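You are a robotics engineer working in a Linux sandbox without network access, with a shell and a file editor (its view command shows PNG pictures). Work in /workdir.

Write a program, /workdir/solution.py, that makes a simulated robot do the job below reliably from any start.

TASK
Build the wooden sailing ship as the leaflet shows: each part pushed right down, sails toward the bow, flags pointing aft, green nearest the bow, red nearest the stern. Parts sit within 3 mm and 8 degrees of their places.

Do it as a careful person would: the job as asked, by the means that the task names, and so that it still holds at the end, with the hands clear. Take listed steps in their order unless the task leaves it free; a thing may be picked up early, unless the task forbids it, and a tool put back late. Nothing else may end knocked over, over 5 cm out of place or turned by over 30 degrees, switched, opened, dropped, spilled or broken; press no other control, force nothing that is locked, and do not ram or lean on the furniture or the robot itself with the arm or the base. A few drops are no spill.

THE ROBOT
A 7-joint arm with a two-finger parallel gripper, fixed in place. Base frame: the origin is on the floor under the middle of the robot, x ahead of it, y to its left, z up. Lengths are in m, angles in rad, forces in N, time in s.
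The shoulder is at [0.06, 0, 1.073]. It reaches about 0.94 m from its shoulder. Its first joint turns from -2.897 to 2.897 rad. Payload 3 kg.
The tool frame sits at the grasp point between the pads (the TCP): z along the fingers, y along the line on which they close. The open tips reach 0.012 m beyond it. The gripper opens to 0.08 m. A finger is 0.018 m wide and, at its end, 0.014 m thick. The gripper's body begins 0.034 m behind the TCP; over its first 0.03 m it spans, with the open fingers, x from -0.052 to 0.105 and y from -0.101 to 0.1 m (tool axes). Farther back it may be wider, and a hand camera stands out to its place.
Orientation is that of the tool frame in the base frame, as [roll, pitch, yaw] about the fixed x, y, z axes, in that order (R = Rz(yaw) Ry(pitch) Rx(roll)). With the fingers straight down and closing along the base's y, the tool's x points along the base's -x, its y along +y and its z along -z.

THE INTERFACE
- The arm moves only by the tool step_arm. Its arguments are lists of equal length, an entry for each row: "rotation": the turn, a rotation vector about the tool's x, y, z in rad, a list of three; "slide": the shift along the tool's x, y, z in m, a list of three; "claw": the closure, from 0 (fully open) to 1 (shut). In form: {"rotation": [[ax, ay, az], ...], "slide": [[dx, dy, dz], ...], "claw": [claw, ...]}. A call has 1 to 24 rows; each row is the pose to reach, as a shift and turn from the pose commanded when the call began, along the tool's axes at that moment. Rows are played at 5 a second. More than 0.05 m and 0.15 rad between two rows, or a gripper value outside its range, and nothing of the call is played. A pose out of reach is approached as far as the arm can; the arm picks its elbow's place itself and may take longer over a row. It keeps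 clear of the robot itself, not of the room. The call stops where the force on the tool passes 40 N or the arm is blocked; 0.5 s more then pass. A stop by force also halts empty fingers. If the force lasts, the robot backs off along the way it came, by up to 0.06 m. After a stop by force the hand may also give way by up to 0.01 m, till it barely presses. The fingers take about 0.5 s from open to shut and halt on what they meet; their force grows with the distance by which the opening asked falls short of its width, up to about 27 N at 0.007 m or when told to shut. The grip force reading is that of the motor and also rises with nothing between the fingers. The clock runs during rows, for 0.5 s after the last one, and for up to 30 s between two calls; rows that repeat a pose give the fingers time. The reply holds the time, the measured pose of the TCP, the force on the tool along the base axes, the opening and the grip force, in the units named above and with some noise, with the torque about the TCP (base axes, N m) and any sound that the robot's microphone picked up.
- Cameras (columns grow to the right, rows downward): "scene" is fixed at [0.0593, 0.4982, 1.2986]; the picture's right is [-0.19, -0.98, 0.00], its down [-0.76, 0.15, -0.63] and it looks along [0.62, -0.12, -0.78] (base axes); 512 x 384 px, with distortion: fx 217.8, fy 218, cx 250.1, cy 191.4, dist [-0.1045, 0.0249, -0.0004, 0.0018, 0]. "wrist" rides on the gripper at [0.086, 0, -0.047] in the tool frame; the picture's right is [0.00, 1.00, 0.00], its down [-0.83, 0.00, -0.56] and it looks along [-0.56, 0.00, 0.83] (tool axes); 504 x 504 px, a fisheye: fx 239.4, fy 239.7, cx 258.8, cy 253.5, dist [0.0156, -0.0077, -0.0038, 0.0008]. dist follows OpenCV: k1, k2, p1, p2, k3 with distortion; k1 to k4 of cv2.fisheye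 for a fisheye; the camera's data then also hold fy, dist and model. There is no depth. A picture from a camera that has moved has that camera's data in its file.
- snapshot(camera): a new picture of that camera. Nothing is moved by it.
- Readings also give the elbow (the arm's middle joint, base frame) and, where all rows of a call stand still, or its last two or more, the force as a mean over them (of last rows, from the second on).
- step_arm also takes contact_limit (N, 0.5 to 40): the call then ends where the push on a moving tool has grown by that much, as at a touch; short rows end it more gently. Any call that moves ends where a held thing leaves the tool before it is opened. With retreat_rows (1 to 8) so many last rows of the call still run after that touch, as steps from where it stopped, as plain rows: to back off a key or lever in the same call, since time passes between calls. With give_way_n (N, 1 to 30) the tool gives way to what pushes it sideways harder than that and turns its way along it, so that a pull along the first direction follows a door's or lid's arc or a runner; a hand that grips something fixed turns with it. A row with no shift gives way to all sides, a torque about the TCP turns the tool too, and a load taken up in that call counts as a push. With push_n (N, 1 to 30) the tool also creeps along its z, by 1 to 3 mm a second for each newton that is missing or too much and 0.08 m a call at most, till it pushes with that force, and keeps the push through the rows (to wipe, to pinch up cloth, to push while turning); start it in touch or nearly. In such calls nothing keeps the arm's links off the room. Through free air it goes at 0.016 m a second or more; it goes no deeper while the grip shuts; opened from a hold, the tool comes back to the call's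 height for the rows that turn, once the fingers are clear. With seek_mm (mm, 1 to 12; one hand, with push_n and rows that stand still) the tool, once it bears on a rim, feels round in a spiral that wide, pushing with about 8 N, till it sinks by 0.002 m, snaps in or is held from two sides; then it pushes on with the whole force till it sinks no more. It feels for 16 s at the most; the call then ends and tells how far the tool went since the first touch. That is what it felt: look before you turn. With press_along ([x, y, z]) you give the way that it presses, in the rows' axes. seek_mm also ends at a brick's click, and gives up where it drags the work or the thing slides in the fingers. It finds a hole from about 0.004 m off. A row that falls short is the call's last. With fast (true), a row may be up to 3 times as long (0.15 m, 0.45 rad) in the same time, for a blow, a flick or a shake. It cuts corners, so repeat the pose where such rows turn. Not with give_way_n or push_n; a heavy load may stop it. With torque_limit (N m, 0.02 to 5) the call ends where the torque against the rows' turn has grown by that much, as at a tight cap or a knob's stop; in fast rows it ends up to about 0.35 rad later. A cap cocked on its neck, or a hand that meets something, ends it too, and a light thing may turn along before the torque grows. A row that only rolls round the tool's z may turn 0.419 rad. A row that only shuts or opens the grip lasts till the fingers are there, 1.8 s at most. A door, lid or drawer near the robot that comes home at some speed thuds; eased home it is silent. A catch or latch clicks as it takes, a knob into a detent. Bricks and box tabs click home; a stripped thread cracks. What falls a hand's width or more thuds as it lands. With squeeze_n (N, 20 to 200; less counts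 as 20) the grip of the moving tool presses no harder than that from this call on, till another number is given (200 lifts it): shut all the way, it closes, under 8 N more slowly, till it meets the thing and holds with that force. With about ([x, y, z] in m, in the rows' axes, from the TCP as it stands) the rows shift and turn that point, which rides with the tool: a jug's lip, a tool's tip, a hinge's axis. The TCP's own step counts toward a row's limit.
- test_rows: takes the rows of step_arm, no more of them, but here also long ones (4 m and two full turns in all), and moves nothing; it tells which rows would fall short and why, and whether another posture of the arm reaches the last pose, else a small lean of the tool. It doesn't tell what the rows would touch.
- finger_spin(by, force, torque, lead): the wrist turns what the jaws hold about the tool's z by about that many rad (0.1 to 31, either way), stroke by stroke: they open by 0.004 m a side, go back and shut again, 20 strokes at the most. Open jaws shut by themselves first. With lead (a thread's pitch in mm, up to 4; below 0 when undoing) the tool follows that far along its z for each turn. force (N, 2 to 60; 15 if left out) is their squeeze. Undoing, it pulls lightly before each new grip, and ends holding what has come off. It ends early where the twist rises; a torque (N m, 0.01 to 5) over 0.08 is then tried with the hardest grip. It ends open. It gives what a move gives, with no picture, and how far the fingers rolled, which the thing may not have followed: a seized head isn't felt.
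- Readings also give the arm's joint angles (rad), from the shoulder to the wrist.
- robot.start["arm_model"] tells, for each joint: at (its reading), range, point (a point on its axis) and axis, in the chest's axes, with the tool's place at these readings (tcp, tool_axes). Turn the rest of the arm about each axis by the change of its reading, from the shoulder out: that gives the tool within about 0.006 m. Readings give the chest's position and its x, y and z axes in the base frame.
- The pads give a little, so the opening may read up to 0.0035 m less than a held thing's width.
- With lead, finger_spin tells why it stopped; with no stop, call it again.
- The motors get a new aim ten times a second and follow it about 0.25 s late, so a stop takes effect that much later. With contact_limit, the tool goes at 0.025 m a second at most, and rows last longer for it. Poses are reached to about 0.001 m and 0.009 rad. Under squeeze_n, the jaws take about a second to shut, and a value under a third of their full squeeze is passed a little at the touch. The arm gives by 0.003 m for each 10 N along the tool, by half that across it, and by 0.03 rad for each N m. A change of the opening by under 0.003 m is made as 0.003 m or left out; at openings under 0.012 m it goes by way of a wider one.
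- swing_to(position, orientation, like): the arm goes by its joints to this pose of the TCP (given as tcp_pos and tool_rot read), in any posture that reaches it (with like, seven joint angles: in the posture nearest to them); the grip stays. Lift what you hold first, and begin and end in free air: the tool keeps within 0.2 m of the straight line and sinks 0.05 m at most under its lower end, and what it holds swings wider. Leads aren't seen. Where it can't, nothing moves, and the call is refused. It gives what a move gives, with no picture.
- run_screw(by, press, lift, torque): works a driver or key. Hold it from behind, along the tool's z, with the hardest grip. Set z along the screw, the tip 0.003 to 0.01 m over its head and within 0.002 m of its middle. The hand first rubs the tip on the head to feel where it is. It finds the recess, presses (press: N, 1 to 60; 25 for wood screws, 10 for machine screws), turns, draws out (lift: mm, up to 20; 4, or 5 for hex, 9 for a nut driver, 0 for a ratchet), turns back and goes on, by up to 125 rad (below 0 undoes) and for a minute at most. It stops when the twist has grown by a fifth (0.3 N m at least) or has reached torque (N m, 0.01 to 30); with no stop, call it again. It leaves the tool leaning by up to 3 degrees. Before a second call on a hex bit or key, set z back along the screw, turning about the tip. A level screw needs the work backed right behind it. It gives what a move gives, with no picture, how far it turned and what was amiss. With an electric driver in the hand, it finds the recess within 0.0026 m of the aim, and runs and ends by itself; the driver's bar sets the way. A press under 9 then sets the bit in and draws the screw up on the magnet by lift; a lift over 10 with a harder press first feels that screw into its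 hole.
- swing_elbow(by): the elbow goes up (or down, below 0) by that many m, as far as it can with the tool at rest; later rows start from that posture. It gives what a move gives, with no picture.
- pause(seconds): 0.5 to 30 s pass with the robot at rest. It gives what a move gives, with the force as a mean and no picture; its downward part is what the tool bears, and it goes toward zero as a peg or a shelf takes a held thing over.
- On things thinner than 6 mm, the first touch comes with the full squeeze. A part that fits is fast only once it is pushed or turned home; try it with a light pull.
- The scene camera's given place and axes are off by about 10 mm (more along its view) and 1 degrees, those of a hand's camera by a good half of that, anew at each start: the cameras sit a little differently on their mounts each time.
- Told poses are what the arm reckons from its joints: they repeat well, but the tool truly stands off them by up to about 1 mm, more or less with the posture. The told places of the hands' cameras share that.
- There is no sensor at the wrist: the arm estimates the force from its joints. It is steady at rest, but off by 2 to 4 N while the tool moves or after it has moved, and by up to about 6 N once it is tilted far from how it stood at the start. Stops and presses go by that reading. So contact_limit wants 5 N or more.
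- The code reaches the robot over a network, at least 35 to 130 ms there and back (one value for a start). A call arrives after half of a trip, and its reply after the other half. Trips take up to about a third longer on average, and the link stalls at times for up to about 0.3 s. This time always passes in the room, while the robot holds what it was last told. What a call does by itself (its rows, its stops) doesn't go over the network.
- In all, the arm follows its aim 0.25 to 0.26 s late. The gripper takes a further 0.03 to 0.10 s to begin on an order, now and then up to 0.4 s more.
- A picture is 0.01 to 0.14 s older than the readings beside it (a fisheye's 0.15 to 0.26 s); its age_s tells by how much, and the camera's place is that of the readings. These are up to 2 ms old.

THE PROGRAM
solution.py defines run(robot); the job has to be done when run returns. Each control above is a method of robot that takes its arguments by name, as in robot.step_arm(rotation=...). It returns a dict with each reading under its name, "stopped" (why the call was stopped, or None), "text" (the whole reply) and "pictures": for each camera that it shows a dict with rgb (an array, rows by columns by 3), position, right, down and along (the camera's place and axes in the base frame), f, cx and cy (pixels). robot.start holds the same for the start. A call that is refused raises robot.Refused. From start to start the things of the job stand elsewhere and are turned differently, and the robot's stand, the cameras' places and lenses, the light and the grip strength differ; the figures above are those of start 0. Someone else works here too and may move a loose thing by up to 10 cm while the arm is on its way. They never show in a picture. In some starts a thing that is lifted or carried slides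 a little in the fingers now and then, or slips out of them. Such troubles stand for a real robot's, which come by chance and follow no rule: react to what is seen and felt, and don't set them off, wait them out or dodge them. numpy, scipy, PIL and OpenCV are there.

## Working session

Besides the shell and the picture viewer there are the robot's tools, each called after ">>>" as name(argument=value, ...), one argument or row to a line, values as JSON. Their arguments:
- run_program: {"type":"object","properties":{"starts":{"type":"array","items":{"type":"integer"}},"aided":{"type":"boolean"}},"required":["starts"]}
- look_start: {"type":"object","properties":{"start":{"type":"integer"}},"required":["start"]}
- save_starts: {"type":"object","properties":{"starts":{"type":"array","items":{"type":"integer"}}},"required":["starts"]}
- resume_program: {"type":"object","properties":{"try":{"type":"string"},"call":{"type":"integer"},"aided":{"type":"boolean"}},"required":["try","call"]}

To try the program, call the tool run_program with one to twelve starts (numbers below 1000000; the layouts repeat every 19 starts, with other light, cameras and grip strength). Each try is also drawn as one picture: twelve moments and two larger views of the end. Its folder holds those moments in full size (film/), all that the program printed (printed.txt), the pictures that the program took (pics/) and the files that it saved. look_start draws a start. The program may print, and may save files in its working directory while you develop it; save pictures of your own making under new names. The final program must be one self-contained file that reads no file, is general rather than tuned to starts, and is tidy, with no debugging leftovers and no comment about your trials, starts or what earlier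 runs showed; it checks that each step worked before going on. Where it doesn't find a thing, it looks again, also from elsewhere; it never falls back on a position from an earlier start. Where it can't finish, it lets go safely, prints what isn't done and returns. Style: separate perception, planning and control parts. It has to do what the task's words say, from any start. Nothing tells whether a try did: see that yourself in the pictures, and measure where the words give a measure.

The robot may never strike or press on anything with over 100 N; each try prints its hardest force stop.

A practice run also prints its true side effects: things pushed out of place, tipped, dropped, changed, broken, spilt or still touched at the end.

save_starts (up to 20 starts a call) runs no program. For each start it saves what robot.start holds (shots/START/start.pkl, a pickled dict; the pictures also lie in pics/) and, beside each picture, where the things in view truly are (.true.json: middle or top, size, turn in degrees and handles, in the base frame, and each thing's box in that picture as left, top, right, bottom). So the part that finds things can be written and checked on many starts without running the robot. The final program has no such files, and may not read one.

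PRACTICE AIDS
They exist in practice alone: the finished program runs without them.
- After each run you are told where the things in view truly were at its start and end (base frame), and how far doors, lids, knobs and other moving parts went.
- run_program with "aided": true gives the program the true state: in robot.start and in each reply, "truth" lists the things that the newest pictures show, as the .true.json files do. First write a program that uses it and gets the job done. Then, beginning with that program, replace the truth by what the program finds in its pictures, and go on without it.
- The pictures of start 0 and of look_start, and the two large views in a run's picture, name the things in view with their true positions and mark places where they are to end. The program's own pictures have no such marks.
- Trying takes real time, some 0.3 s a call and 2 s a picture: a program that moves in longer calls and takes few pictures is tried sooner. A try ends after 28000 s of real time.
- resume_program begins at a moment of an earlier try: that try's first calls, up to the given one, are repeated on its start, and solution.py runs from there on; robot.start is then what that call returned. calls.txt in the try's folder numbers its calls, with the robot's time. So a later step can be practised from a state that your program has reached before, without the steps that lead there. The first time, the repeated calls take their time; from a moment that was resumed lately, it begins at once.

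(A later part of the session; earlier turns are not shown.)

```bash
cd /workdir && cat src/h_plan.py src/i_moves.py
```

```text
# =============================================================================
# Planning: keeping clear of things
# =============================================================================

class Scene:
    """What is known of the things on the bench."""

    def __init__(self):
        self.bench = self.hull = None
        self.fixtures, self.loose, self.seated = [], [], {}
        self.ever_filled = set()  # seats
        self.clutter = np.zeros((0, 3))
        self.failures = []  # poses of the tool in which something went wrong
        self.detours = collections.Counter()  # how often a part of each kind was put down since one was seated
        self.caution = 1.0  # the share of the usual least room that the hand has to keep

    @property
    def ship(self):
        return [self.hull, *self.seated.values()] if self.hull else []

    @property
    def things(self):
        return self.ship + self.fixtures + self.loose

    def add(self, things):
        for thing in things:
            (self.loose if thing.kind in PARTS else self.fixtures).append(thing)
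            self.clutter = self.clutter[thing.clearance(self.clutter) > 12 * MM]

    def remove(self, thing):
        (self.loose if thing.kind in PARTS else self.fixtures).remove(thing)

    def fill(self, seat, part):
        self.seated[seat] = part
        self.ever_filled.add(seat)
        self.detours[part.kind] = 0

    def as_seated(self, seats):
        """The parts as they would sit in those of the seats that are empty."""
        return [Thing(seat.kind, self.hull.pose @ seat.poses[0]) for seat in seats if seat not in self.seated]

    def unseat(self, seat):
        """Takes back the part in the seat and those on top of it."""
        self.seated.pop(seat, None)
        for other in [other for other in self.seated if other.base is seat]:
            self.unseat(other)

    def lacking(self):
        return collections.Counter({kind: kind.count for kind in RACKS + PARTS}) - collections.Counter(t.kind for t in self.things)

    def move_ship(self, hull_pose):
        change = hull_pose @ inverse(self.hull.pose)
        for thing in self.ship:
            thing.pose = change @ thing.pose

    def obstacles(self, without=(), more=()):
        return Obstacles([thing for thing in self.things + list(more) if thing not in without], self)


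class Obstacles:
    """Points on everything that the robot has to keep clear of."""

    CELL, CORNER = 5 * MM, np.array([-1.0, -1.0])

    def __init__(self, bodies, scene):
        self.failures, self.caution = scene.failures, scene.caution
        self.points = np.concatenate([apply(body.pose, body.shape.rough) for body in bodies] + [scene.clutter]).astype(np.float32)

    def near(self, point, radius):
        return self.points[np.sum(np.square(self.points[:, :2] - point[:2]), 1) < radius ** 2]

    def mistrust(self, tool):
        """A cost for poses like those in which something went wrong."""
        return sum(2.0 for other in self.failures for apart, angle in [gap(tool, other)] if apart < 15 * MM and angle < 20 * DEG)

    def cells(self, points):
        return tuple(np.moveaxis(((points[..., :2] - self.CORNER) / self.CELL).astype(int).clip(0, 499), -1, 0))

    def tree(self):
        return cKDTree(self.points)

    def link_room(self, links):
        """The share of room that the arm keeps, for each row of balls on its links."""
        return (self.tree.query(links, distance_upper_bound=0.12)[0].min(1) - LINK_RADIUS - 0.008 * self.caution) / 0.035

    def heights(self):
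        heights = np.full((500, 500), BENCH_Z, np.float32)
        np.maximum.at(heights, self.cells(self.points), self.points[:, 2])
        return heights

    def floor_plan(self, height):
        """For each cell, how far it is to anything that stands higher than this."""
        return ndimage.distance_transform_edt(self.heights < BENCH_Z + height) * self.CELL

    def skyline(self):
        """The height above which it is safe to travel."""
        return cv2.dilate(self.heights, cv2.getStructuringElement(cv2.MORPH_ELLIPSE, (11, 11))) + 0.022

    def needed_lift(self, tools, links, load=None):
        """How far each of the tool's poses has to be raised to be above the skyline; load is given in the tool's frame."""
        points = HAND_OUTLINE if load is None else np.r_[HAND_OUTLINE, apply(load.pose, load.shape.rough[::5])]
        ring = np.array([LINK_RADIUS * share * level(angle) - LINK_RADIUS * np.sqrt(1 - share ** 2) * EZ
                         for share in (0.45, 0.95) for angle in np.arange(0, 360, 30) * DEG])
        points = np.concatenate([spread_over(tools, points), (links[:, :, None] + ring).reshape(len(links), -1, 3)], 1)
        return np.maximum((self.skyline[self.cells(points)] - points[..., 2]).max(1), 0)


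LINK_RADIUS = 0.065
HAND_OUTLINE = np.concatenate([PALM.rough[PALM.rough[:, 2] > -0.11][::2], PALM.corners,
                               np.mgrid[-10:11:20, -54:55:18, 10:11].reshape(3, -1).T * MM])
RISE = np.array([0, 8, 18, 30, 48, 72, 100, 135, 175, 220]) * MM
BACK_OFF = 30 * MM


def room_share(shape, points, least, plenty):
    """1 where the points stay plenty away from the shape, falling to 0 where they come as near as least."""
    for axis in (2, 0, 1):
        points = points[np.abs(points[:, axis] - shape.middle[axis]) < shape.size[axis] / 2 + plenty]
    return min(1, (shape.clearance(points).min() - least) / (plenty - least)) if len(points) else 1


def hand_room(points, width, shifts, caution=1.0, own=False):
    """The share of room that the hand keeps from points in the tool's frame, when it is shifted in these ways."""
    least = 1
    for shift in shifts:
        moved = points - shift.astype(np.float32)
        jaws = moved[np.abs(moved[:, 0]) < 17 * MM]
        outside = np.abs(jaws[:, 1]) - width / 2
        jaws[:, 1] = outside - (PAD_GAP if own else outside.clip(0, PAD_GAP))
        least = min(least, room_share(FINGER, jaws, *((1.4 * MM, 3 * MM) if own else (1.8 * MM * caution, 4.5 * MM))),
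                    room_share(PALM, moved, *((3 * MM, 6 * MM) if own else (4 * MM * caution, 14 * MM))))
        if least <= 0:
            break
    return least


class Stance:
    """How the hand stands at a part. It comes and goes along way, and straight up from there."""

    def __init__(self, grasp, tool, joints, way, cost):
        self.grasp, self.tool, self.joints, self.way, self.cost = grasp, tool, joints, way, cost
        self.width, self.part = grasp.widths[0], tool @ inverse(grasp.poses[0])


class Site:
    """The stances at a part, for each of the grasps with the part at each of the poses; they are worked out on demand."""

    def __init__(self, kin, kind, poses, grasps, obstacles):
        self.kin, self.kind, self.grasps, self.obstacles = kin, kind, grasps, obstacles
        self.tools = np.array(poses)[:, None] @ grasps.poses
        self.bounds = posture_cost(self.tools, grasps.widths)
        self.points = [obstacles.near(apply(at, kind.shape.middle), 0.24 + kind.shape.radius) for at in poses]
        self.stances = {}

    def costs(self, picks):
        """The costs of the stances for these grasps, a row for each of the part's poses."""
        keys = list(itertools.product(range(len(self.tools)), picks))
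        self.work_out([key for key in keys if key not in self.stances and np.isfinite(self.bounds[key])])
        return np.reshape([self.stances[key].cost if self.stances.get(key) else np.inf for key in keys], (len(self.tools), -1))

    def stance(self, k):
        """The best stance for a grasp, or None."""
        return self.stances.get((self.costs([k]).argmin(), k))

    def work_out(self, keys):
        self.stances.update(dict.fromkeys(keys))
        free = [(key, room, way) for key in keys for room, way in [self.hand_way(*key)] if room > 0]
        if not free:
            return
        tools = np.array([self.tools[key] for key, _, _ in free])
        joints, reached = self.kin.solve(tools)
        raised, reached_too = self.kin.solve(tools + 0.06 * np.outer((0, 0, 1, 0), (0, 0, 0, 1)), joints, steps=8)
        strains = np.maximum(self.kin.strain(joints), self.kin.strain(raised))
        link_rooms = self.obstacles.link_room(self.kin.links(joints))
        for n, (key, room, way) in enumerate(free):
            if reached[n] and reached_too[n] and link_rooms[n] > 0:
                cost = self.bounds[key] + strains[n] + 2.5 * (1 - min(room, link_rooms[n])) ** 2 + self.obstacles.mistrust(tools[n])
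                self.stances[key] = Stance(self.grasps.only([key[1]]), tools[n], joints[n], way, cost)

    def hand_way(self, place, k):
        """The share of room that the hand has as it comes and goes, and the way that it takes."""
        tool, width, points = self.tools[place, k], self.grasps.widths[k], self.points[place]
        up = tool[2, :3]
        points = apply(inverse(tool).astype(np.float32), points[points[:, 2] > hand_bottom(tool, width) - 0.02])
        room = hand_room(points, width, np.outer(RISE, up), self.obstacles.caution)
        if room > 0 and width > 0 and up[2] > -0.999:
            own = apply(inverse(self.grasps.poses[k]), self.kind.shape.rough)
            if hand_room(own, width, np.outer(RISE[1:6], up), own=True) < 0.3:
                shifts = np.r_[np.outer((0.3, 0.65), -BACK_OFF * EZ), np.outer(RISE, up) - BACK_OFF * EZ]
                room = min(room, hand_room(points, width, shifts, self.obstacles.caution), hand_room(own, width, shifts[2:8], own=True))
                return room, -BACK_OFF * tool[:3, 2]
        return room, np.zeros(3)


def cheapest(bounds, costs, limit=np.inf):
    """The index with the least cost, and that cost. bounds are lower bounds, by which most costs need not be worked out."""
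    best, order, size = None, np.argsort(bounds), 12
    while len(order := order[bounds[order] < limit - 0.05]):
        values = costs(order[:size], limit)
        if values.min() < limit:
            best, limit = order[values.argmin()], values.min()
        order, size = order[size:], min(2 * size, 300)
    return best, limit


def best_pick(site, onward=0.0, then=None, limit=np.inf):
    """The best stance to take a part in, and the whole cost with what follows: a cost for each grasp, or a site."""
    def costs(picks, limit):
        values = given[picks] + site.costs(picks).min(0)
        if then is not None:
            hopeful = values + following[picks] < limit
            values[hopeful] += then.costs(picks[hopeful]).min(0)
            values[~hopeful] = np.inf
        return values

    given, following = site.grasps.costs + onward, 0 if then is None else then.bounds.min(0)
    k, cost = cheapest(given + site.bounds.min(0) + following, costs, limit)
    return (None, np.inf) if k is None else (site.stance(k), cost)


def route(kin, obstacles, start, posture, goal, load=None):
    """Poses that lead over everything, from straight above start to goal, itself raised over the skyline; or None."""
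    ends, joints = np.array([start, goal]), np.array([posture, kin.solve([goal])[0][0]])
    ends[:, 2, 3] += obstacles.needed_lift(ends, kin.links(joints), load)
    joints, reached = kin.solve(ends, joints, margin=0.05, steps=10)
    if not reached[1]:
        return None
    joints = np.linspace(*joints, 50)
    tools = kin.forward(joints)[0]
    tools[[0, -1]] = ends
    for _ in range(2):
        heights = tools[:, 2, 3] + obstacles.needed_lift(tools, kin.links(joints), load)
        for _ in range(1500):
            heights[1:-1] = np.maximum(heights[1:-1], (heights[:-2] + heights[2:]) / 2)
        tools[:, 2, 3] = heights
        joints, reached = kin.solve(tools, joints, margin=0.05, steps=6)
        reached[[0, -1]] = True
        tools[~reached] = kin.forward(joints)[0][~reached]
    return tools


# =============================================================================
# Planning: moves
# =============================================================================

# The part to take and how. With a seat, it is meant for that seat; direct tells whether it gets there in this grasp.
Move = collections.namedtuple("Move", "cost thing stance seat direct")
NO_MOVE = Move(np.inf, None, None, None, False)


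class Planner:
    def __init__(self, kin, scene):
        self.kin, self.scene = kin, scene

    def seat_poses(self, seat):
        return [self.scene.hull.pose @ T for T in seat.poses]

    def seat_site(self, seat, grasps, without=()):
        return Site(self.kin, seat.kind, self.seat_poses(seat), grasps, self.scene.obstacles(without))

    def pick_site(self, thing, without=(), more=(), grasps=None):
        grasps = grasps_of(thing.kind) if grasps is None else grasps
        return Site(self.kin, thing.kind, [thing.pose], grasps, self.scene.obstacles([thing, *without], more))

    def tipping(self, thing, without=(), more=()):
        """The stance from which to tip over a sail that stands on its back, or None; its width is zero."""
        if tipped_rest(thing.kind, thing.pose) is None:
            return None
        obstacles, (fallen, paths) = self.scene.obstacles([thing, *without], more), tipping_push(thing)
        fallen, stances = Body(thing.shape, fallen), []
        others = [other for other in self.scene.loose if other is not thing and other not in without]
        if apply(inverse(self.scene.bench), fallen.middle)[1] < 0.02 or any(fallen.clearance(other.skin).min() < 6 * MM for other in others):
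            return None
        for path in paths:
            grasps = Grasps(inverse(thing.pose) @ path, *np.zeros((2, len(path))))
            site = Site(self.kin, thing.kind, [thing.pose], grasps, obstacles)
            if np.isfinite(cost := site.costs(range(len(path))).max()):
                stances.append(site.stance(0))
                stances[-1].cost = cost + 0.5 * abs(unit(path[1][:3, 3] - path[0][:3, 3]) @ path[0][:3, 1])
        return min(stances, key=lambda stance: stance.cost, default=None)

    def finishing(self, kind, site=None):
        """For each grasp, the cost of putting the part into the seat at the site; with no site, of holding it upright."""
        return tilt_cost(grasps_of(kind).poses) if site is None else site.costs(range(len(site.grasps))).min(0)

    def values(self, kind, finishing):
        """The regrasp values; each detour that was made already makes a further one look dearer."""
        from_rest, by_rest = regrasp_values(kind, finishing)
        return from_rest, by_rest + self.scene.detours[kind]

    def covering(self, thing):
        """The loose parts that lie over this one."""
        def lies_over(other):
            points = apply(other.pose, other.shape.rough)
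            points = points[thing.clearance(points) > 1.5 * MM]
            return thing.hides(thing.middle - 5 * EZ, points).sum() > 2

        return [other for other in neighbours(thing, self.scene.loose, 0.0) if lies_over(other)]

    def in_the_way(self, move):
        """The loose parts that hinder the hand in the move."""
        tool, others = move.stance.tool, [other for other in self.scene.loose if other is not move.thing]
        shifts = np.outer(RISE, tool[2, :3])
        shifts = np.r_[shifts, shifts + move.stance.way @ tool[:3, :3]]
        rooms = [hand_room(apply(inverse(tool) @ other.pose, other.shape.rough), move.stance.width, shifts) for other in others]
        return [others[k] for k in np.argsort(rooms) if rooms[k] < 0.5]

    def best_move(self, pairs, without=(), more=(), limit=np.inf):
        """The cheapest way to begin with one of the pairs of a part and its seat; with no seat, the part is put aside."""
        def weigh(thing, seat, site, onward, then=None):
            nonlocal best
            stance, cost = best_pick(site, onward + delays[seat], then, best.cost)
            if stance:
                best = Move(cost, thing, stance, seat, then is not None)

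        best = NO_MOVE._replace(cost=limit)
        sites = {thing: self.pick_site(thing, without, more) for thing in dict(pairs)}
        delays = {seat: 0.4 * k for k, seat in enumerate(dict.fromkeys(seat for _, seat in pairs))}
        targets = {seat: seat and self.seat_site(seat, grasps_of(seat.kind), sites) for seat in delays}
        values = functools.cache(lambda kind, seat: self.values(kind, self.finishing(kind, targets[seat])))
        for thing, seat in pairs:
            if seat:
                weigh(thing, seat, sites[thing], 0.0, targets[seat])
        for thing, seat in pairs:
            if best.cost > MOVE_COST + 1 + delays[seat]:
                weigh(thing, seat, sites[thing], values(thing.kind, seat)[1])
                if stance := self.tipping(thing, without, more):
                    cost = stance.cost + values(thing.kind, seat)[0][tipped_rest(thing.kind, thing.pose)] + delays[seat] + MOVE_COST * (1 if seat else 2)
                    best = min(best, Move(cost, thing, stance, seat, False), key=lambda move: move.cost)
        for thing, seat in pairs:
            if best.cost > MOVE_COST + 3 + delays[seat]:
                grasps, rests, costs = makeshifts(thing)
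                onward = (costs + values(thing.kind, seat)[0][rests]).min(1) + MOVE_COST + self.scene.detours[thing.kind]
                weigh(thing, seat, self.pick_site(thing, without, more, grasps), onward)
        return best if best.thing else NO_MOVE

    def next_move(self, pairs, depth=2):
        """The best move for one of the pairs, or one that puts aside a part which is in the way."""
        best = self.best_move([(thing, seat) for thing, seat in pairs if not self.covering(thing)])
        for thing, seat in dict(pairs[::-1]).items():
            if depth and best.cost > 2 * MOVE_COST + 1:
                free = self.best_move([(thing, seat)], self.scene.loose, limit=best.cost - MOVE_COST)
                blockers = list(dict.fromkeys(self.covering(thing) + self.in_the_way(free))) if free.thing else []
                for blocker in blockers[:2]:
                    first = self.next_move([(blocker, None)], depth - 1)
                    cost = free.cost + first.cost + MOVE_COST * (len(blockers) - 1)
                    best = min(best, first._replace(cost=cost), key=lambda move: move.cost)
        return best

    def move_toward(self, seats):
        """The best move toward filling one of the seats. At need it pulls a part from under another, or goes closer to things."""
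        pairs = [(thing, seat) for seat in seats for thing in self.scene.loose if thing.kind is seat.kind]
        pairs = [pair for pair in pairs if globals().get("DEV", {}).get("only", pair[0]) is pair[0]]  #DBG
        best, caution = NO_MOVE, 1.0
        for plan, self.scene.caution, risk in ((self.next_move, 1.0, 0), (self.next_move, 0.1, 6), (self.best_move, 1.0, 15), (self.best_move, 0.1, 20)):
            if best.cost > risk + 2 * MOVE_COST and (move := plan(pairs)).cost + risk < best.cost:
                best, caution = move._replace(cost=move.cost + risk), self.scene.caution
        self.scene.caution = caution
        return best

    def precaution(self, seats):
        """A move that puts aside a part which would be hard to get at once these seats are filled."""
        coming = self.scene.as_seated(seats)
        for thing in self.scene.loose:
            if any(np.linalg.norm((thing.middle - part.middle)[:2]) < 0.13 + part.shape.radius for part in coming):
                finishing = self.finishing(thing.kind)
                onward = np.minimum(finishing, regrasp_values(thing.kind, finishing)[1])
                later = best_pick(self.pick_site(thing, self.scene.loose, coming), onward)[1]
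                if later > MOVE_COST + 1:
                    later = min(later, self.best_move([(thing, None)], self.scene.loose, coming, later).cost)
                    if self.best_move([(thing, None)], self.scene.loose, limit=later - 1.5).thing:
                        move = self.next_move([(thing, None)])
                        if move.thing:
                            return move
        return NO_MOVE

    def free_spots(self, kind, obstacles, count):
        """Good places on the bench to lay a part, each with a cost."""
        along = apply(inverse(self.scene.bench), self.scene.hull.middle)[0]
        grid = np.mgrid[along - 0.45:along + 0.45:0.01, 0.05:0.4:0.01, 0:1].reshape(3, -1).T
        spots = apply(self.scene.bench, grid)
        low, tall = (obstacles.floor_plan(height)[obstacles.cells(spots)] for height in (MM, 0.04))
        reach = np.linalg.norm((spots - self.kin.shoulder)[:, :2], axis=1)
        costs = ramp(tall, 0.15, 0.06) + ramp(grid[:, 1] - kind.shape.radius, 0.08, 0.03) + ramp(abs(reach - 0.53), 0, 0.25)
        ranks, chosen = costs + ramp(low - 0.7 * kind.shape.radius, 0.04, 0.015), []
        for _ in range(count):
            best = ranks.argmin()
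            chosen.append((spots[best], costs[best]))
            ranks[np.linalg.norm(spots - spots[best], axis=1) < 0.06] = np.inf
        return chosen

    def lay_down(self, kind, grasp, seat=None):
        """The stance in which to lay the held part on the bench, and the pose to which it should come; it is meant for the seat."""
        finishing = self.finishing(kind, seat and self.seat_site(seat, grasps_of(kind)))
        from_rest, by_rest = self.values(kind, finishing)
        heights, rests, costs = (table[0] for table in lay_options(kind, grasp))
        totals = np.minimum(costs, 20) + np.minimum(from_rest[rests], 20)
        leans = {*np.argsort(totals)[:2], *(np.argmin(totals + weight * tilt_cost(LEANING)) for weight in (1, 3, 10, 1000))}
        coming = self.scene.as_seated(itertools.chain(*STEPS) if seat is None else [])
        crowd = self.scene.obstacles(more=coming)
        floor_plan, options = crowd.floor_plan(MM), []
        for (spot, cost), lean, yaw in itertools.product(self.free_spots(kind, crowd, 6), leans, np.arange(0, 360, 30) * DEG):
            R = turn(EZ * yaw) @ LEANING[lean, :3, :3] @ grasp.poses[0, :3, :3].T
            at = pose(R, (*(spot - R @ kind.centre)[:2], BENCH_Z + heights[lean] + 0.1 * MM))
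            poses = np.array([at, come_to_rest(kind, at, kind.rests[rests[lean]][0])])
            room = floor_plan[crowd.cells(spread_over(poses, kind.shape.rough[::6]))].min()
            options.append((at, lean, cost + ramp(room, 0.035, 0.016) + 20 * (room < 8 * MM)))
        site = Site(self.kin, kind, [at for at, _, _ in options], grasp, self.scene.obstacles())
        costs = site.costs([0])[:, 0] + [cost + totals[lean] - tilt_cost(LEANING[lean]) for _, lean, cost in options]
        best, least = (None, None), np.inf
        for k in np.argsort(costs)[:40]:
            if costs[k] < least - 0.3:
                at, lean, _ = options[k]
                thing = Thing(kind, squared(kind, come_to_rest(kind, at, kind.rests[rests[lean]][0])))
                onward = best_pick(self.pick_site(thing, more=coming), np.minimum(finishing, by_rest), limit=from_rest[rests[lean]] + 4)[1]
                if stance := self.tipping(thing, more=coming):
                    onward = min(onward, stance.cost + MOVE_COST + from_rest[tipped_rest(kind, thing.pose)])
                cost = costs[k] + np.clip(np.nan_to_num(onward - min(from_rest[rests[lean]], 20)), 0, 5)
                if cost < least:
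                    best, least = (site.stances[k, 0], thing.pose), cost
        return best
```

```bash
cd /workdir && cat src/j_arm.py src/k_look.py
```

```text
# =============================================================================
# Control: the arm
# =============================================================================

class Trouble(Exception):
    """Something did not go as planned."""


class FellShort(Trouble):
    """The arm did not come to where it was sent."""


class Stuck(Exception):
    """The job cannot be finished."""


class Arm:
    """Moves the tool. Rows count from the commanded pose, which is therefore kept track of as aim."""

    FULL_OPENING = 0.08
    FAST, STEADY, GENTLE, SLOW = 0.045, 0.02, 0.01, 0.005  # lengths of rows

    def __init__(self, robot):
        self.robot = robot
        self.read(robot.start)
        self.aim, self.closure = self.tool, 1 - min(self.opening / self.FULL_OPENING, 1)
        self.mount = inverse(self.tool) @ camera_pose(robot.start["pictures"]["wrist"])
        self.loaded = False

    def read(self, reply):
        self.tool = pose(Rotation.from_euler("xyz", reply["tool_rot"]).as_matrix(), reply["tcp_pos"])
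        self.joints, self.opening = np.array(reply["joint angles"]), reply["gripper_width"]
        self.force = np.linalg.norm(reply["force"])
        self.reply = reply  #DBG

    def play(self, poses, **options):
        """Goes through the poses; tells whether it came to the last one without being stopped."""
        for first in range(0, len(poses), 20):
            some = np.array(poses[first:first + 20])
            rows = inverse(self.aim) @ some
            reply = self.robot.step_arm(rotation=turn_vector(rows[:, :3, :3]).tolist(), slide=rows[:, :3, 3].tolist(),
                                        claw=[self.closure] * len(rows), **options)
            self.read(reply)
            sound(reply)  #DBG
            if reply["stopped"] and "as much as was asked" not in reply["stopped"]: log("STOP", reply["stopped"], show(self.tool))  #DBG
            self.aim = self.tool if reply["stopped"] else some[-1]
            if self.loaded and self.empty:
                self.loaded = False
                raise Trouble("the part slipped out of the fingers")
            if reply["stopped"]:
                return False
        return True

    @property
    def empty(self):
        return self.opening < 0.4 * MM

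    def rows(self, poses, step):
        """Evenly spaced rows from the commanded pose through these poses."""
        poses = [self.aim, *poses]
        times = np.cumsum([0] + [max(apart / step, angle / 0.135) + 1e-6 for apart, angle in map(gap, poses, poses[1:])])
        places = np.interp(np.linspace(0, times[-1], int(times[-1]) + 2)[1:], times, np.arange(len(poses)))
        return [between(poses[k], poses[k + 1], place - k) for place in places for k in [min(int(place), len(poses) - 2)]]

    def follow(self, poses, step):
        """Moves through free air along the poses and comes to rest."""
        if not self.play(self.rows(poses, step) + [poses[-1]] * (2 if step > self.STEADY else 1)):
            raise Trouble("the arm was stopped on its way")
        if self.misses(3 * MM) and self.force > 10:
            log("BLOCKED", show(inverse(self.aim) @ self.tool), self.joints, self.reply["force"])  #DBG
            self.play(self.rows([shifted(self.tool, 0.02 * EZ)], self.GENTLE))
            raise Trouble("the hand met something")
        if self.misses(6 * MM):
            log("  lag", show(inverse(self.aim) @ self.tool))  #DBG
            self.play([self.aim] * 3)
        if self.misses(3 * MM):
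            if self.misses(5 * MM): log("SHORT", show(inverse(self.aim) @ self.tool), self.joints, self.reply["force"])  #DBG
            far, self.aim = self.misses(10 * MM), self.tool
            if far:
                raise FellShort("the arm fell short")

    def misses(self, limit):
        apart, angle = gap(self.aim, self.tool)
        return max(apart, 0.12 * angle) > limit

    def corrected(self, goal):
        """The pose to command so that the tool truly comes to a goal nearby."""
        return goal @ inverse(self.tool) @ self.aim

    def move(self, goal, step=STEADY):
        self.follow([self.corrected(goal)], step)

    def feel(self, poses, force, step=SLOW):
        """Moves slowly through the poses, but stops where it meets this force; tells whether it came to the last."""
        return self.play(self.rows([self.corrected(at) for at in poses], step), contact_limit=force)

    def creep(self, goal):
        """Moves in among things, where it should touch nothing."""
        if not self.feel([goal], 9, self.STEADY) and gap(self.tool, goal)[0] > 2 * MM:
            log("TOUCH", show(inverse(goal) @ self.tool), self.joints, self.reply["force"])  #DBG
            self.move(shifted(self.tool, 0.01 * EZ), self.GENTLE)
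            raise Trouble("something is in the way")

    def ease_off(self):
        """Stops pushing."""
        self.play([self.tool] * 2)

    def set_opening(self, width):
        """The fingers go to this width with the next move."""
        self.closure = 1 - min(width / self.FULL_OPENING, 1)

    def open(self, width):
        self.loaded = False
        self.set_opening(width)
        self.play([self.aim] * 2)

    def shut(self):
        self.set_opening(0)
        self.play([self.aim] * 3)

    def raise_elbow(self):
        self.read(self.robot.swing_elbow(by=0.2))
        self.aim = self.tool

    def look(self):
        reply = self.robot.snapshot(camera="wrist")
        picture = reply["pictures"]["wrist"]
        self.tool = camera_pose(picture) @ inverse(self.mount)
        keep(self, reply)  #DBG
        return View(picture, self.tool, self.opening)


# =============================================================================
# Control: going places and looking
# =============================================================================

class Scout:
    """Takes the hand over the things on the bench, and keeps the scene up to date with what the camera shows."""

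    def __init__(self, arm, kin, scene):
        self.arm, self.kin, self.scene = arm, kin, scene
        self.rng = np.random.default_rng(0)
        self.hold = None
        self.suspects = []  # places near which a thing has gone missing

    def travel(self, goal):
        """Takes the hand to the goal, or as near above it as is safe; tells whether that is within reach."""
        arm, obstacles = self.arm, self.scene.obstacles(more=self.scene.as_seated(self.scene.ever_filled))
        for last_try in (False, True):
            poses = route(self.kin, obstacles, arm.aim, arm.joints, goal, self.hold and self.hold.body())
            if poses is None:
                return False
            if gap(poses[0], arm.aim)[0] > 2 * MM:
                arm.move(poses[0])
            if last_try or self.kin.elbow_sag(arm.joints) > 0.02:
                log("  elbow", arm.joints)  #DBG
                arm.raise_elbow()
            try:
                arm.follow(poses, arm.FAST)
                return True
            except FellShort:
                if last_try:
                    return False

    def look(self):
        view = self.arm.look()
        if self.hold:
            self.hold.follow(view)
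        return view

    def tour(self, goals):
        return [self.look() for goal in goals if self.travel(goal)]

    def camera_at(self, eye, yaw, dip):
        """The tool's pose in which the camera is at the eye and looks toward yaw, down by dip."""
        along, right = level(yaw) * np.cos(dip) - EZ * np.sin(dip), level(yaw + np.pi / 2)
        return pose(np.array([right, np.cross(along, right), along]).T, eye) @ inverse(self.arm.mount)

    def within_reach(self, eye, reach=0.68):
        outward = (eye - self.kin.shoulder) * (1, 1, 0)
        return eye - unit(outward) * max(0, np.linalg.norm(outward) - reach)

    def both_sides(self, tool):
        """Views from either side of a pose of the tool, or from the pose itself where those are out of reach."""
        side = 0.04 * unit(tool[:3, 1] * (1, 1, 0))
        side *= np.sign((self.arm.tool[:3, 3] - tool[:3, 3]) @ side) or 1
        views = self.tour([shifted(tool, side), shifted(tool, -side)])
        return views if len(views) == 2 else views + self.tour([tool])

    def aimed_at(self, centre, eye, yaw):
        """The tool's pose for a view of the centre from the eye, or from as near to there as the arm reaches."""
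        eyes = [self.within_reach(eye, reach) for reach in np.arange(0.72, 0.45, -0.03)]
        dips = [np.arctan2(eye[2] - BENCH_Z, (centre - eye) @ level(yaw)) for eye in eyes]
        tools = [self.camera_at(eye, yaw, np.clip(dip, 48 * DEG, 80 * DEG)) for eye, dip in zip(eyes, dips)]
        return tools[self.kin.solve(tools, margin=0.2)[1].argmax()]

    def around(self, centre, height=0.21):
        """Views of a place from all sides."""
        yaw = heading(centre - self.kin.shoulder)
        places = [(-0.14, 0), (-0.05, 0.12), (0.08, 0.08), (0, 0), (0.08, -0.08), (-0.05, -0.12)]
        return self.tour(self.aimed_at(centre, (*centre[:2], BENCH_Z + height) + turn(EZ * yaw) @ (x, y, 0), yaw) for x, y in places)

    def overview(self, angles):
        """Views from high above, in these directions from the robot."""
        angles = sorted(angles, reverse=heading(self.arm.tool[:3, 3]) > np.mean(angles))
        return self.tour(self.camera_at(0.42 * level(angle) + 1.13 * EZ, angle, 68 * DEG) for angle in angles)

    def find_ship(self):
        """Finds the bench and the hull, and from the hull how the camera sits on the hand."""
        scene = self.scene
        for angles in ((0, 40, 80), (100, 60, 20, -20), (-40, 10, 50, 120)):
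            views = self.overview(np.multiply(angles, DEG))
            scene.bench = find_bench(views, self.rng)
            scene.hull = find_hull(views, scene.bench, self.rng)
            if scene.hull:
                along, across, _ = apply(inverse(scene.bench), scene.hull.pose[:3, 3])
                scene.fixtures = [Thing(LEAFLET, scene.bench @ pose(None, (along + x, across + 0.11, 0))) for x in (-0.2, 0.2)]
                View.mount_error = np.eye(4)
                support = calibrate_on(scene.hull, self.tour(self.hull_viewpoints()), self.rng)
                log("hull %.2f" % support, show(scene.hull.pose), show(View.mount_error))  #DBG
                if support > 0.6:
                    return
        raise Stuck("the hull was not found")

    def hull_viewpoints(self):
        for yaw, dip, x in ((-90, 65, -0.03), (-45, 75, 0.02), (0, 56, -0.03), (0, 80, 0.04), (45, 75, -0.07), (90, 65, 0), (135, 60, 0), (180, 55, 0)):
            yaw, dip = heading(self.scene.bench[:3, 1]) + yaw * DEG, dip * DEG
            eye = apply(self.scene.hull.pose, (x, 0, 0.076)) - 0.19 * (level(yaw) * np.cos(dip) - EZ * np.sin(dip))
            yield self.camera_at(eye, yaw, dip)

    def sweep(self, shift=0.0):
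        """Views of the whole work place, in three rows along the bench."""
        bench = self.scene.bench
        middle, facing = apply(inverse(bench), self.scene.hull.middle)[0], heading(bench[:3, 1])
        places = middle + shift + np.linspace(0.48, -0.48, 7) * (np.sign(apply(inverse(bench), self.arm.tool[:3, 3])[0] - middle) or 1)
        goals = []
        for across, height, dip in ((0.26, 0.28, 66), (0.11, 0.28, 66), (-0.04, 0.23, 56)):
            for eye in (self.within_reach(apply(bench, (along, across, height))) for along in places):
                goals.append(self.camera_at(eye, facing + np.clip(heading(eye) - facing, -0.5, 0.5) / 2, dip * DEG))
            places = places[::-1]
        return self.tour(goals)

    def survey(self):
        """Finds everything on the bench."""
        scene = self.scene
        self.find_ship()
        views = self.sweep()
        self.follow_ship(nearest_views(views, scene.hull.middle, 4))
        leaflet = find_leaflet(views, scene.bench, scene.hull, self.rng)
        scene.fixtures = [leaflet] if leaflet else scene.fixtures
        volume = self.discover(views, apply(scene.bench, (apply(inverse(scene.bench), scene.hull.middle)[0], 0.26, 0)), (0.66, 0.33))
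        scene.clutter = find_clutter(volume, scene.things)

    def discover(self, views, centre, reach, on_deck=False):
        """Looks for the things that are lacking, so far to either side of the centre, along and across the bench."""
        scene = self.scene
        middle = apply(inverse(scene.bench), centre)[:2]
        low, high = np.maximum(middle - reach, (-9, -0.066)), np.maximum(middle + reach, (-9, 0.1))
        volume = Volume(scene.bench, (*low, 0), (*high, 0.3 if on_deck else 0.15), views, [] if on_deck else scene.ship)
        for thing in scene.things:
            volume.erase(thing)
        found = find_things(volume, scene.lacking(), views, scene.things, self.rng)
        for thing in found:
            if thing.kind in PARTS:
                thing.pose = squared(thing.kind, refitted(thing, nearest_views(views, thing.middle, 6), scene.things + found).pose)
        scene.add(found)
        log("found", [desc(t) for t in found] if len(found) < 5 else len(found), "lacking", [k.name for k in scene.lacking()])  #DBG
        return volume

    def search(self, centre):
        """Looks round a place for what has been moved or has fallen."""
        log("search", centre)  #DBG
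        views = self.around(centre)
        self.audit(views, centre)
        if np.linalg.norm((self.scene.hull.middle - centre)[:2]) < 0.3 and self.follow_ship(views):
            self.audit_seats(views)
        self.suspects = [place for place in self.suspects if np.linalg.norm((place - centre)[:2]) > 0.06]
        for on_deck in (False, True):
            if self.scene.lacking() and (not on_deck or self.scene.hull.clearance(np.array([[*centre[:2], BENCH_Z + 0.05]]))[0] < 0.12):
                self.discover(views, centre, (0.18, 0.18), on_deck)

    def search_suspects(self):
        for _ in range(len(self.suspects)):
            if self.suspects:
                self.search(self.suspects.pop())

    def search_everywhere(self):
        scene = self.scene
        views = self.sweep(self.rng.uniform(-0.08, 0.08))
        self.audit(views, scene.hull.middle, np.inf)
        self.follow_ship(nearest_views(views, scene.hull.middle, 4))
        self.audit_seats(views)
        self.discover(views, apply(scene.bench, (apply(inverse(scene.bench), scene.hull.middle)[0], 0.26, 0)), (0.7, 0.33))

    def lose(self, thing):
        self.scene.remove(thing)
        self.suspects.append(thing.middle)

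    def screens(self, view, thing):
        """Whatever may hide the thing in the view."""
        return [other for other in self.scene.things if other is not thing] + ([self.hold.body(view.tool)] if self.hold else [])

    def clear_views(self, thing, views, share=0.7):
        return [view for view in nearest_views(views, thing.middle, 4) if np.linalg.norm(view.eye - thing.middle) < 0.33
                and share_in_view(thing, view, neighbours(thing, self.screens(view, thing), 0.12)) > share]

    def sighting(self, thing, views, spread=(2 * MM,) * 3 + (0.05,) * 3, reaches=(5, 3, 2)):
        """The thing as the views show it near where it is believed to be."""
        return settle(Thing(thing.kind, thing.pose), views, self.screens(views[-1], thing), reaches, spread)

    def audit(self, views, centre, reach=0.22):
        """Checks that the things near a place are still where they were; tells whether they all are."""
        present = np.linalg.norm((self.scene.hull.middle - centre)[:2]) > reach + 0.1 or self.follow_ship(views, False)
        for thing in self.scene.loose + self.scene.fixtures:
            if thing.kind is not LEAFLET and np.linalg.norm((thing.middle - centre)[:2]) < reach and (clear := self.clear_views(thing, views)):
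                merit = self.sighting(thing, clear).merit
                if merit < 0.35: log("  audit", desc(thing), "%.2f" % merit, len(clear), "%.2f" % np.linalg.norm(clear[0].eye - thing.middle))  #DBG
                if merit < 0.15:
                    self.lose(thing)
                    present = False
        return present

    def sits(self, part, views):
        """Whether the views agree with a part of the ship being in its place."""
        seen = self.sighting(part, views)
        apart, angle = gap(seen.pose, part.pose)
        log("  sits", desc(part), "%.2f" % seen.merit, len(views), show(inverse(part.pose) @ seen.pose), off_truth(part))  #DBG
        return seen.merit > 0.13 and (seen.merit < 0.5 or apart < 7 * MM and angle < 12 * DEG)

    def audit_seats(self, views):
        """Checks which seats are filled, as far as the views show them. What bears a part that sits must sit too."""
        scene, bearing, seats = self.scene, set(), list(itertools.chain(*STEPS))
        for seat in filter(scene.seated.get, seats[::-1]):
            part = scene.seated[seat]
            clear = [] if seat in bearing else self.clear_views(part, views)
            if seat in bearing or len(clear) > 1 and self.sits(part, clear):
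                bearing.add(seat.base)
            elif len(clear) > 1:
                log("UNSEAT", seat.name)  #DBG
                scene.unseat(seat)
                self.suspects.append(part.middle)
        for seat in seats:
            if seat not in scene.seated and scene.lacking()[seat.kind] and (seat.base is None or seat.base in scene.seated):
                for part in (Thing(seat.kind, scene.hull.pose @ T) for T in seat.poses):
                    least = 0.35 if seat in scene.ever_filled else 0.55
                    if (clear := self.clear_views(part, views, 0.4)) and self.sighting(part, clear).merit > least and self.sits(part, clear):
                        scene.fill(seat, part)
                        break

    def follow_ship(self, views, closely=True):
        """Tells whether the ship is still where it was, and finds it anew if not. Close views also refine its pose."""
        scene = self.scene
        views = [view for view in views if share_in_view(scene.hull, view, []) > 0.4]
        if not views:
            return True
        hull = self.sighting(scene.hull, views, (2 * MM,) * 3 + (0.02,) * 3)
        apart, angle = gap(hull.pose, scene.hull.pose)
        if hull.merit < 0.45 or apart > 2 * MM: log("  hull %.2f" % hull.merit, closely, show(inverse(scene.hull.pose) @ hull.pose))  #DBG
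        if hull.merit < 0.3 or apart > 6 * MM:
            return self.find_ship_again()
        if closely:
            scene.move_ship(hull.pose)
        return True

    def find_ship_again(self):
        """Looks for the ship from high above; tells whether it has stayed where it was."""
        scene, before = self.scene, self.scene.hull.pose
        views = self.overview(heading(scene.hull.middle) + np.array([-25, 0, 25]) * DEG)
        rough = find_hull(views, scene.bench, self.rng, before)
        tried = []
        for start in [before] + [rough.pose] * bool(rough):
            for _ in range(2):
                scene.move_ship(start)
                tried.append(self.sighting(scene.hull, views, (0.01,) * 3 + (0.05,) * 3, (8, 5, 3, 2)))
                start = tried[-1].pose
        hull = max(tried, key=lambda thing: thing.merit)
        log("  hull again", ["%.2f" % t.merit for t in tried], show(inverse(before) @ hull.pose))  #DBG
        scene.move_ship(hull.pose if hull.merit > 0.35 else before)
        if hull.merit <= 0.35:
            raise Trouble("the hull is not to be seen")
        apart, angle = gap(hull.pose, before)
        return apart < 6 * MM and angle < 2 * DEG
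```

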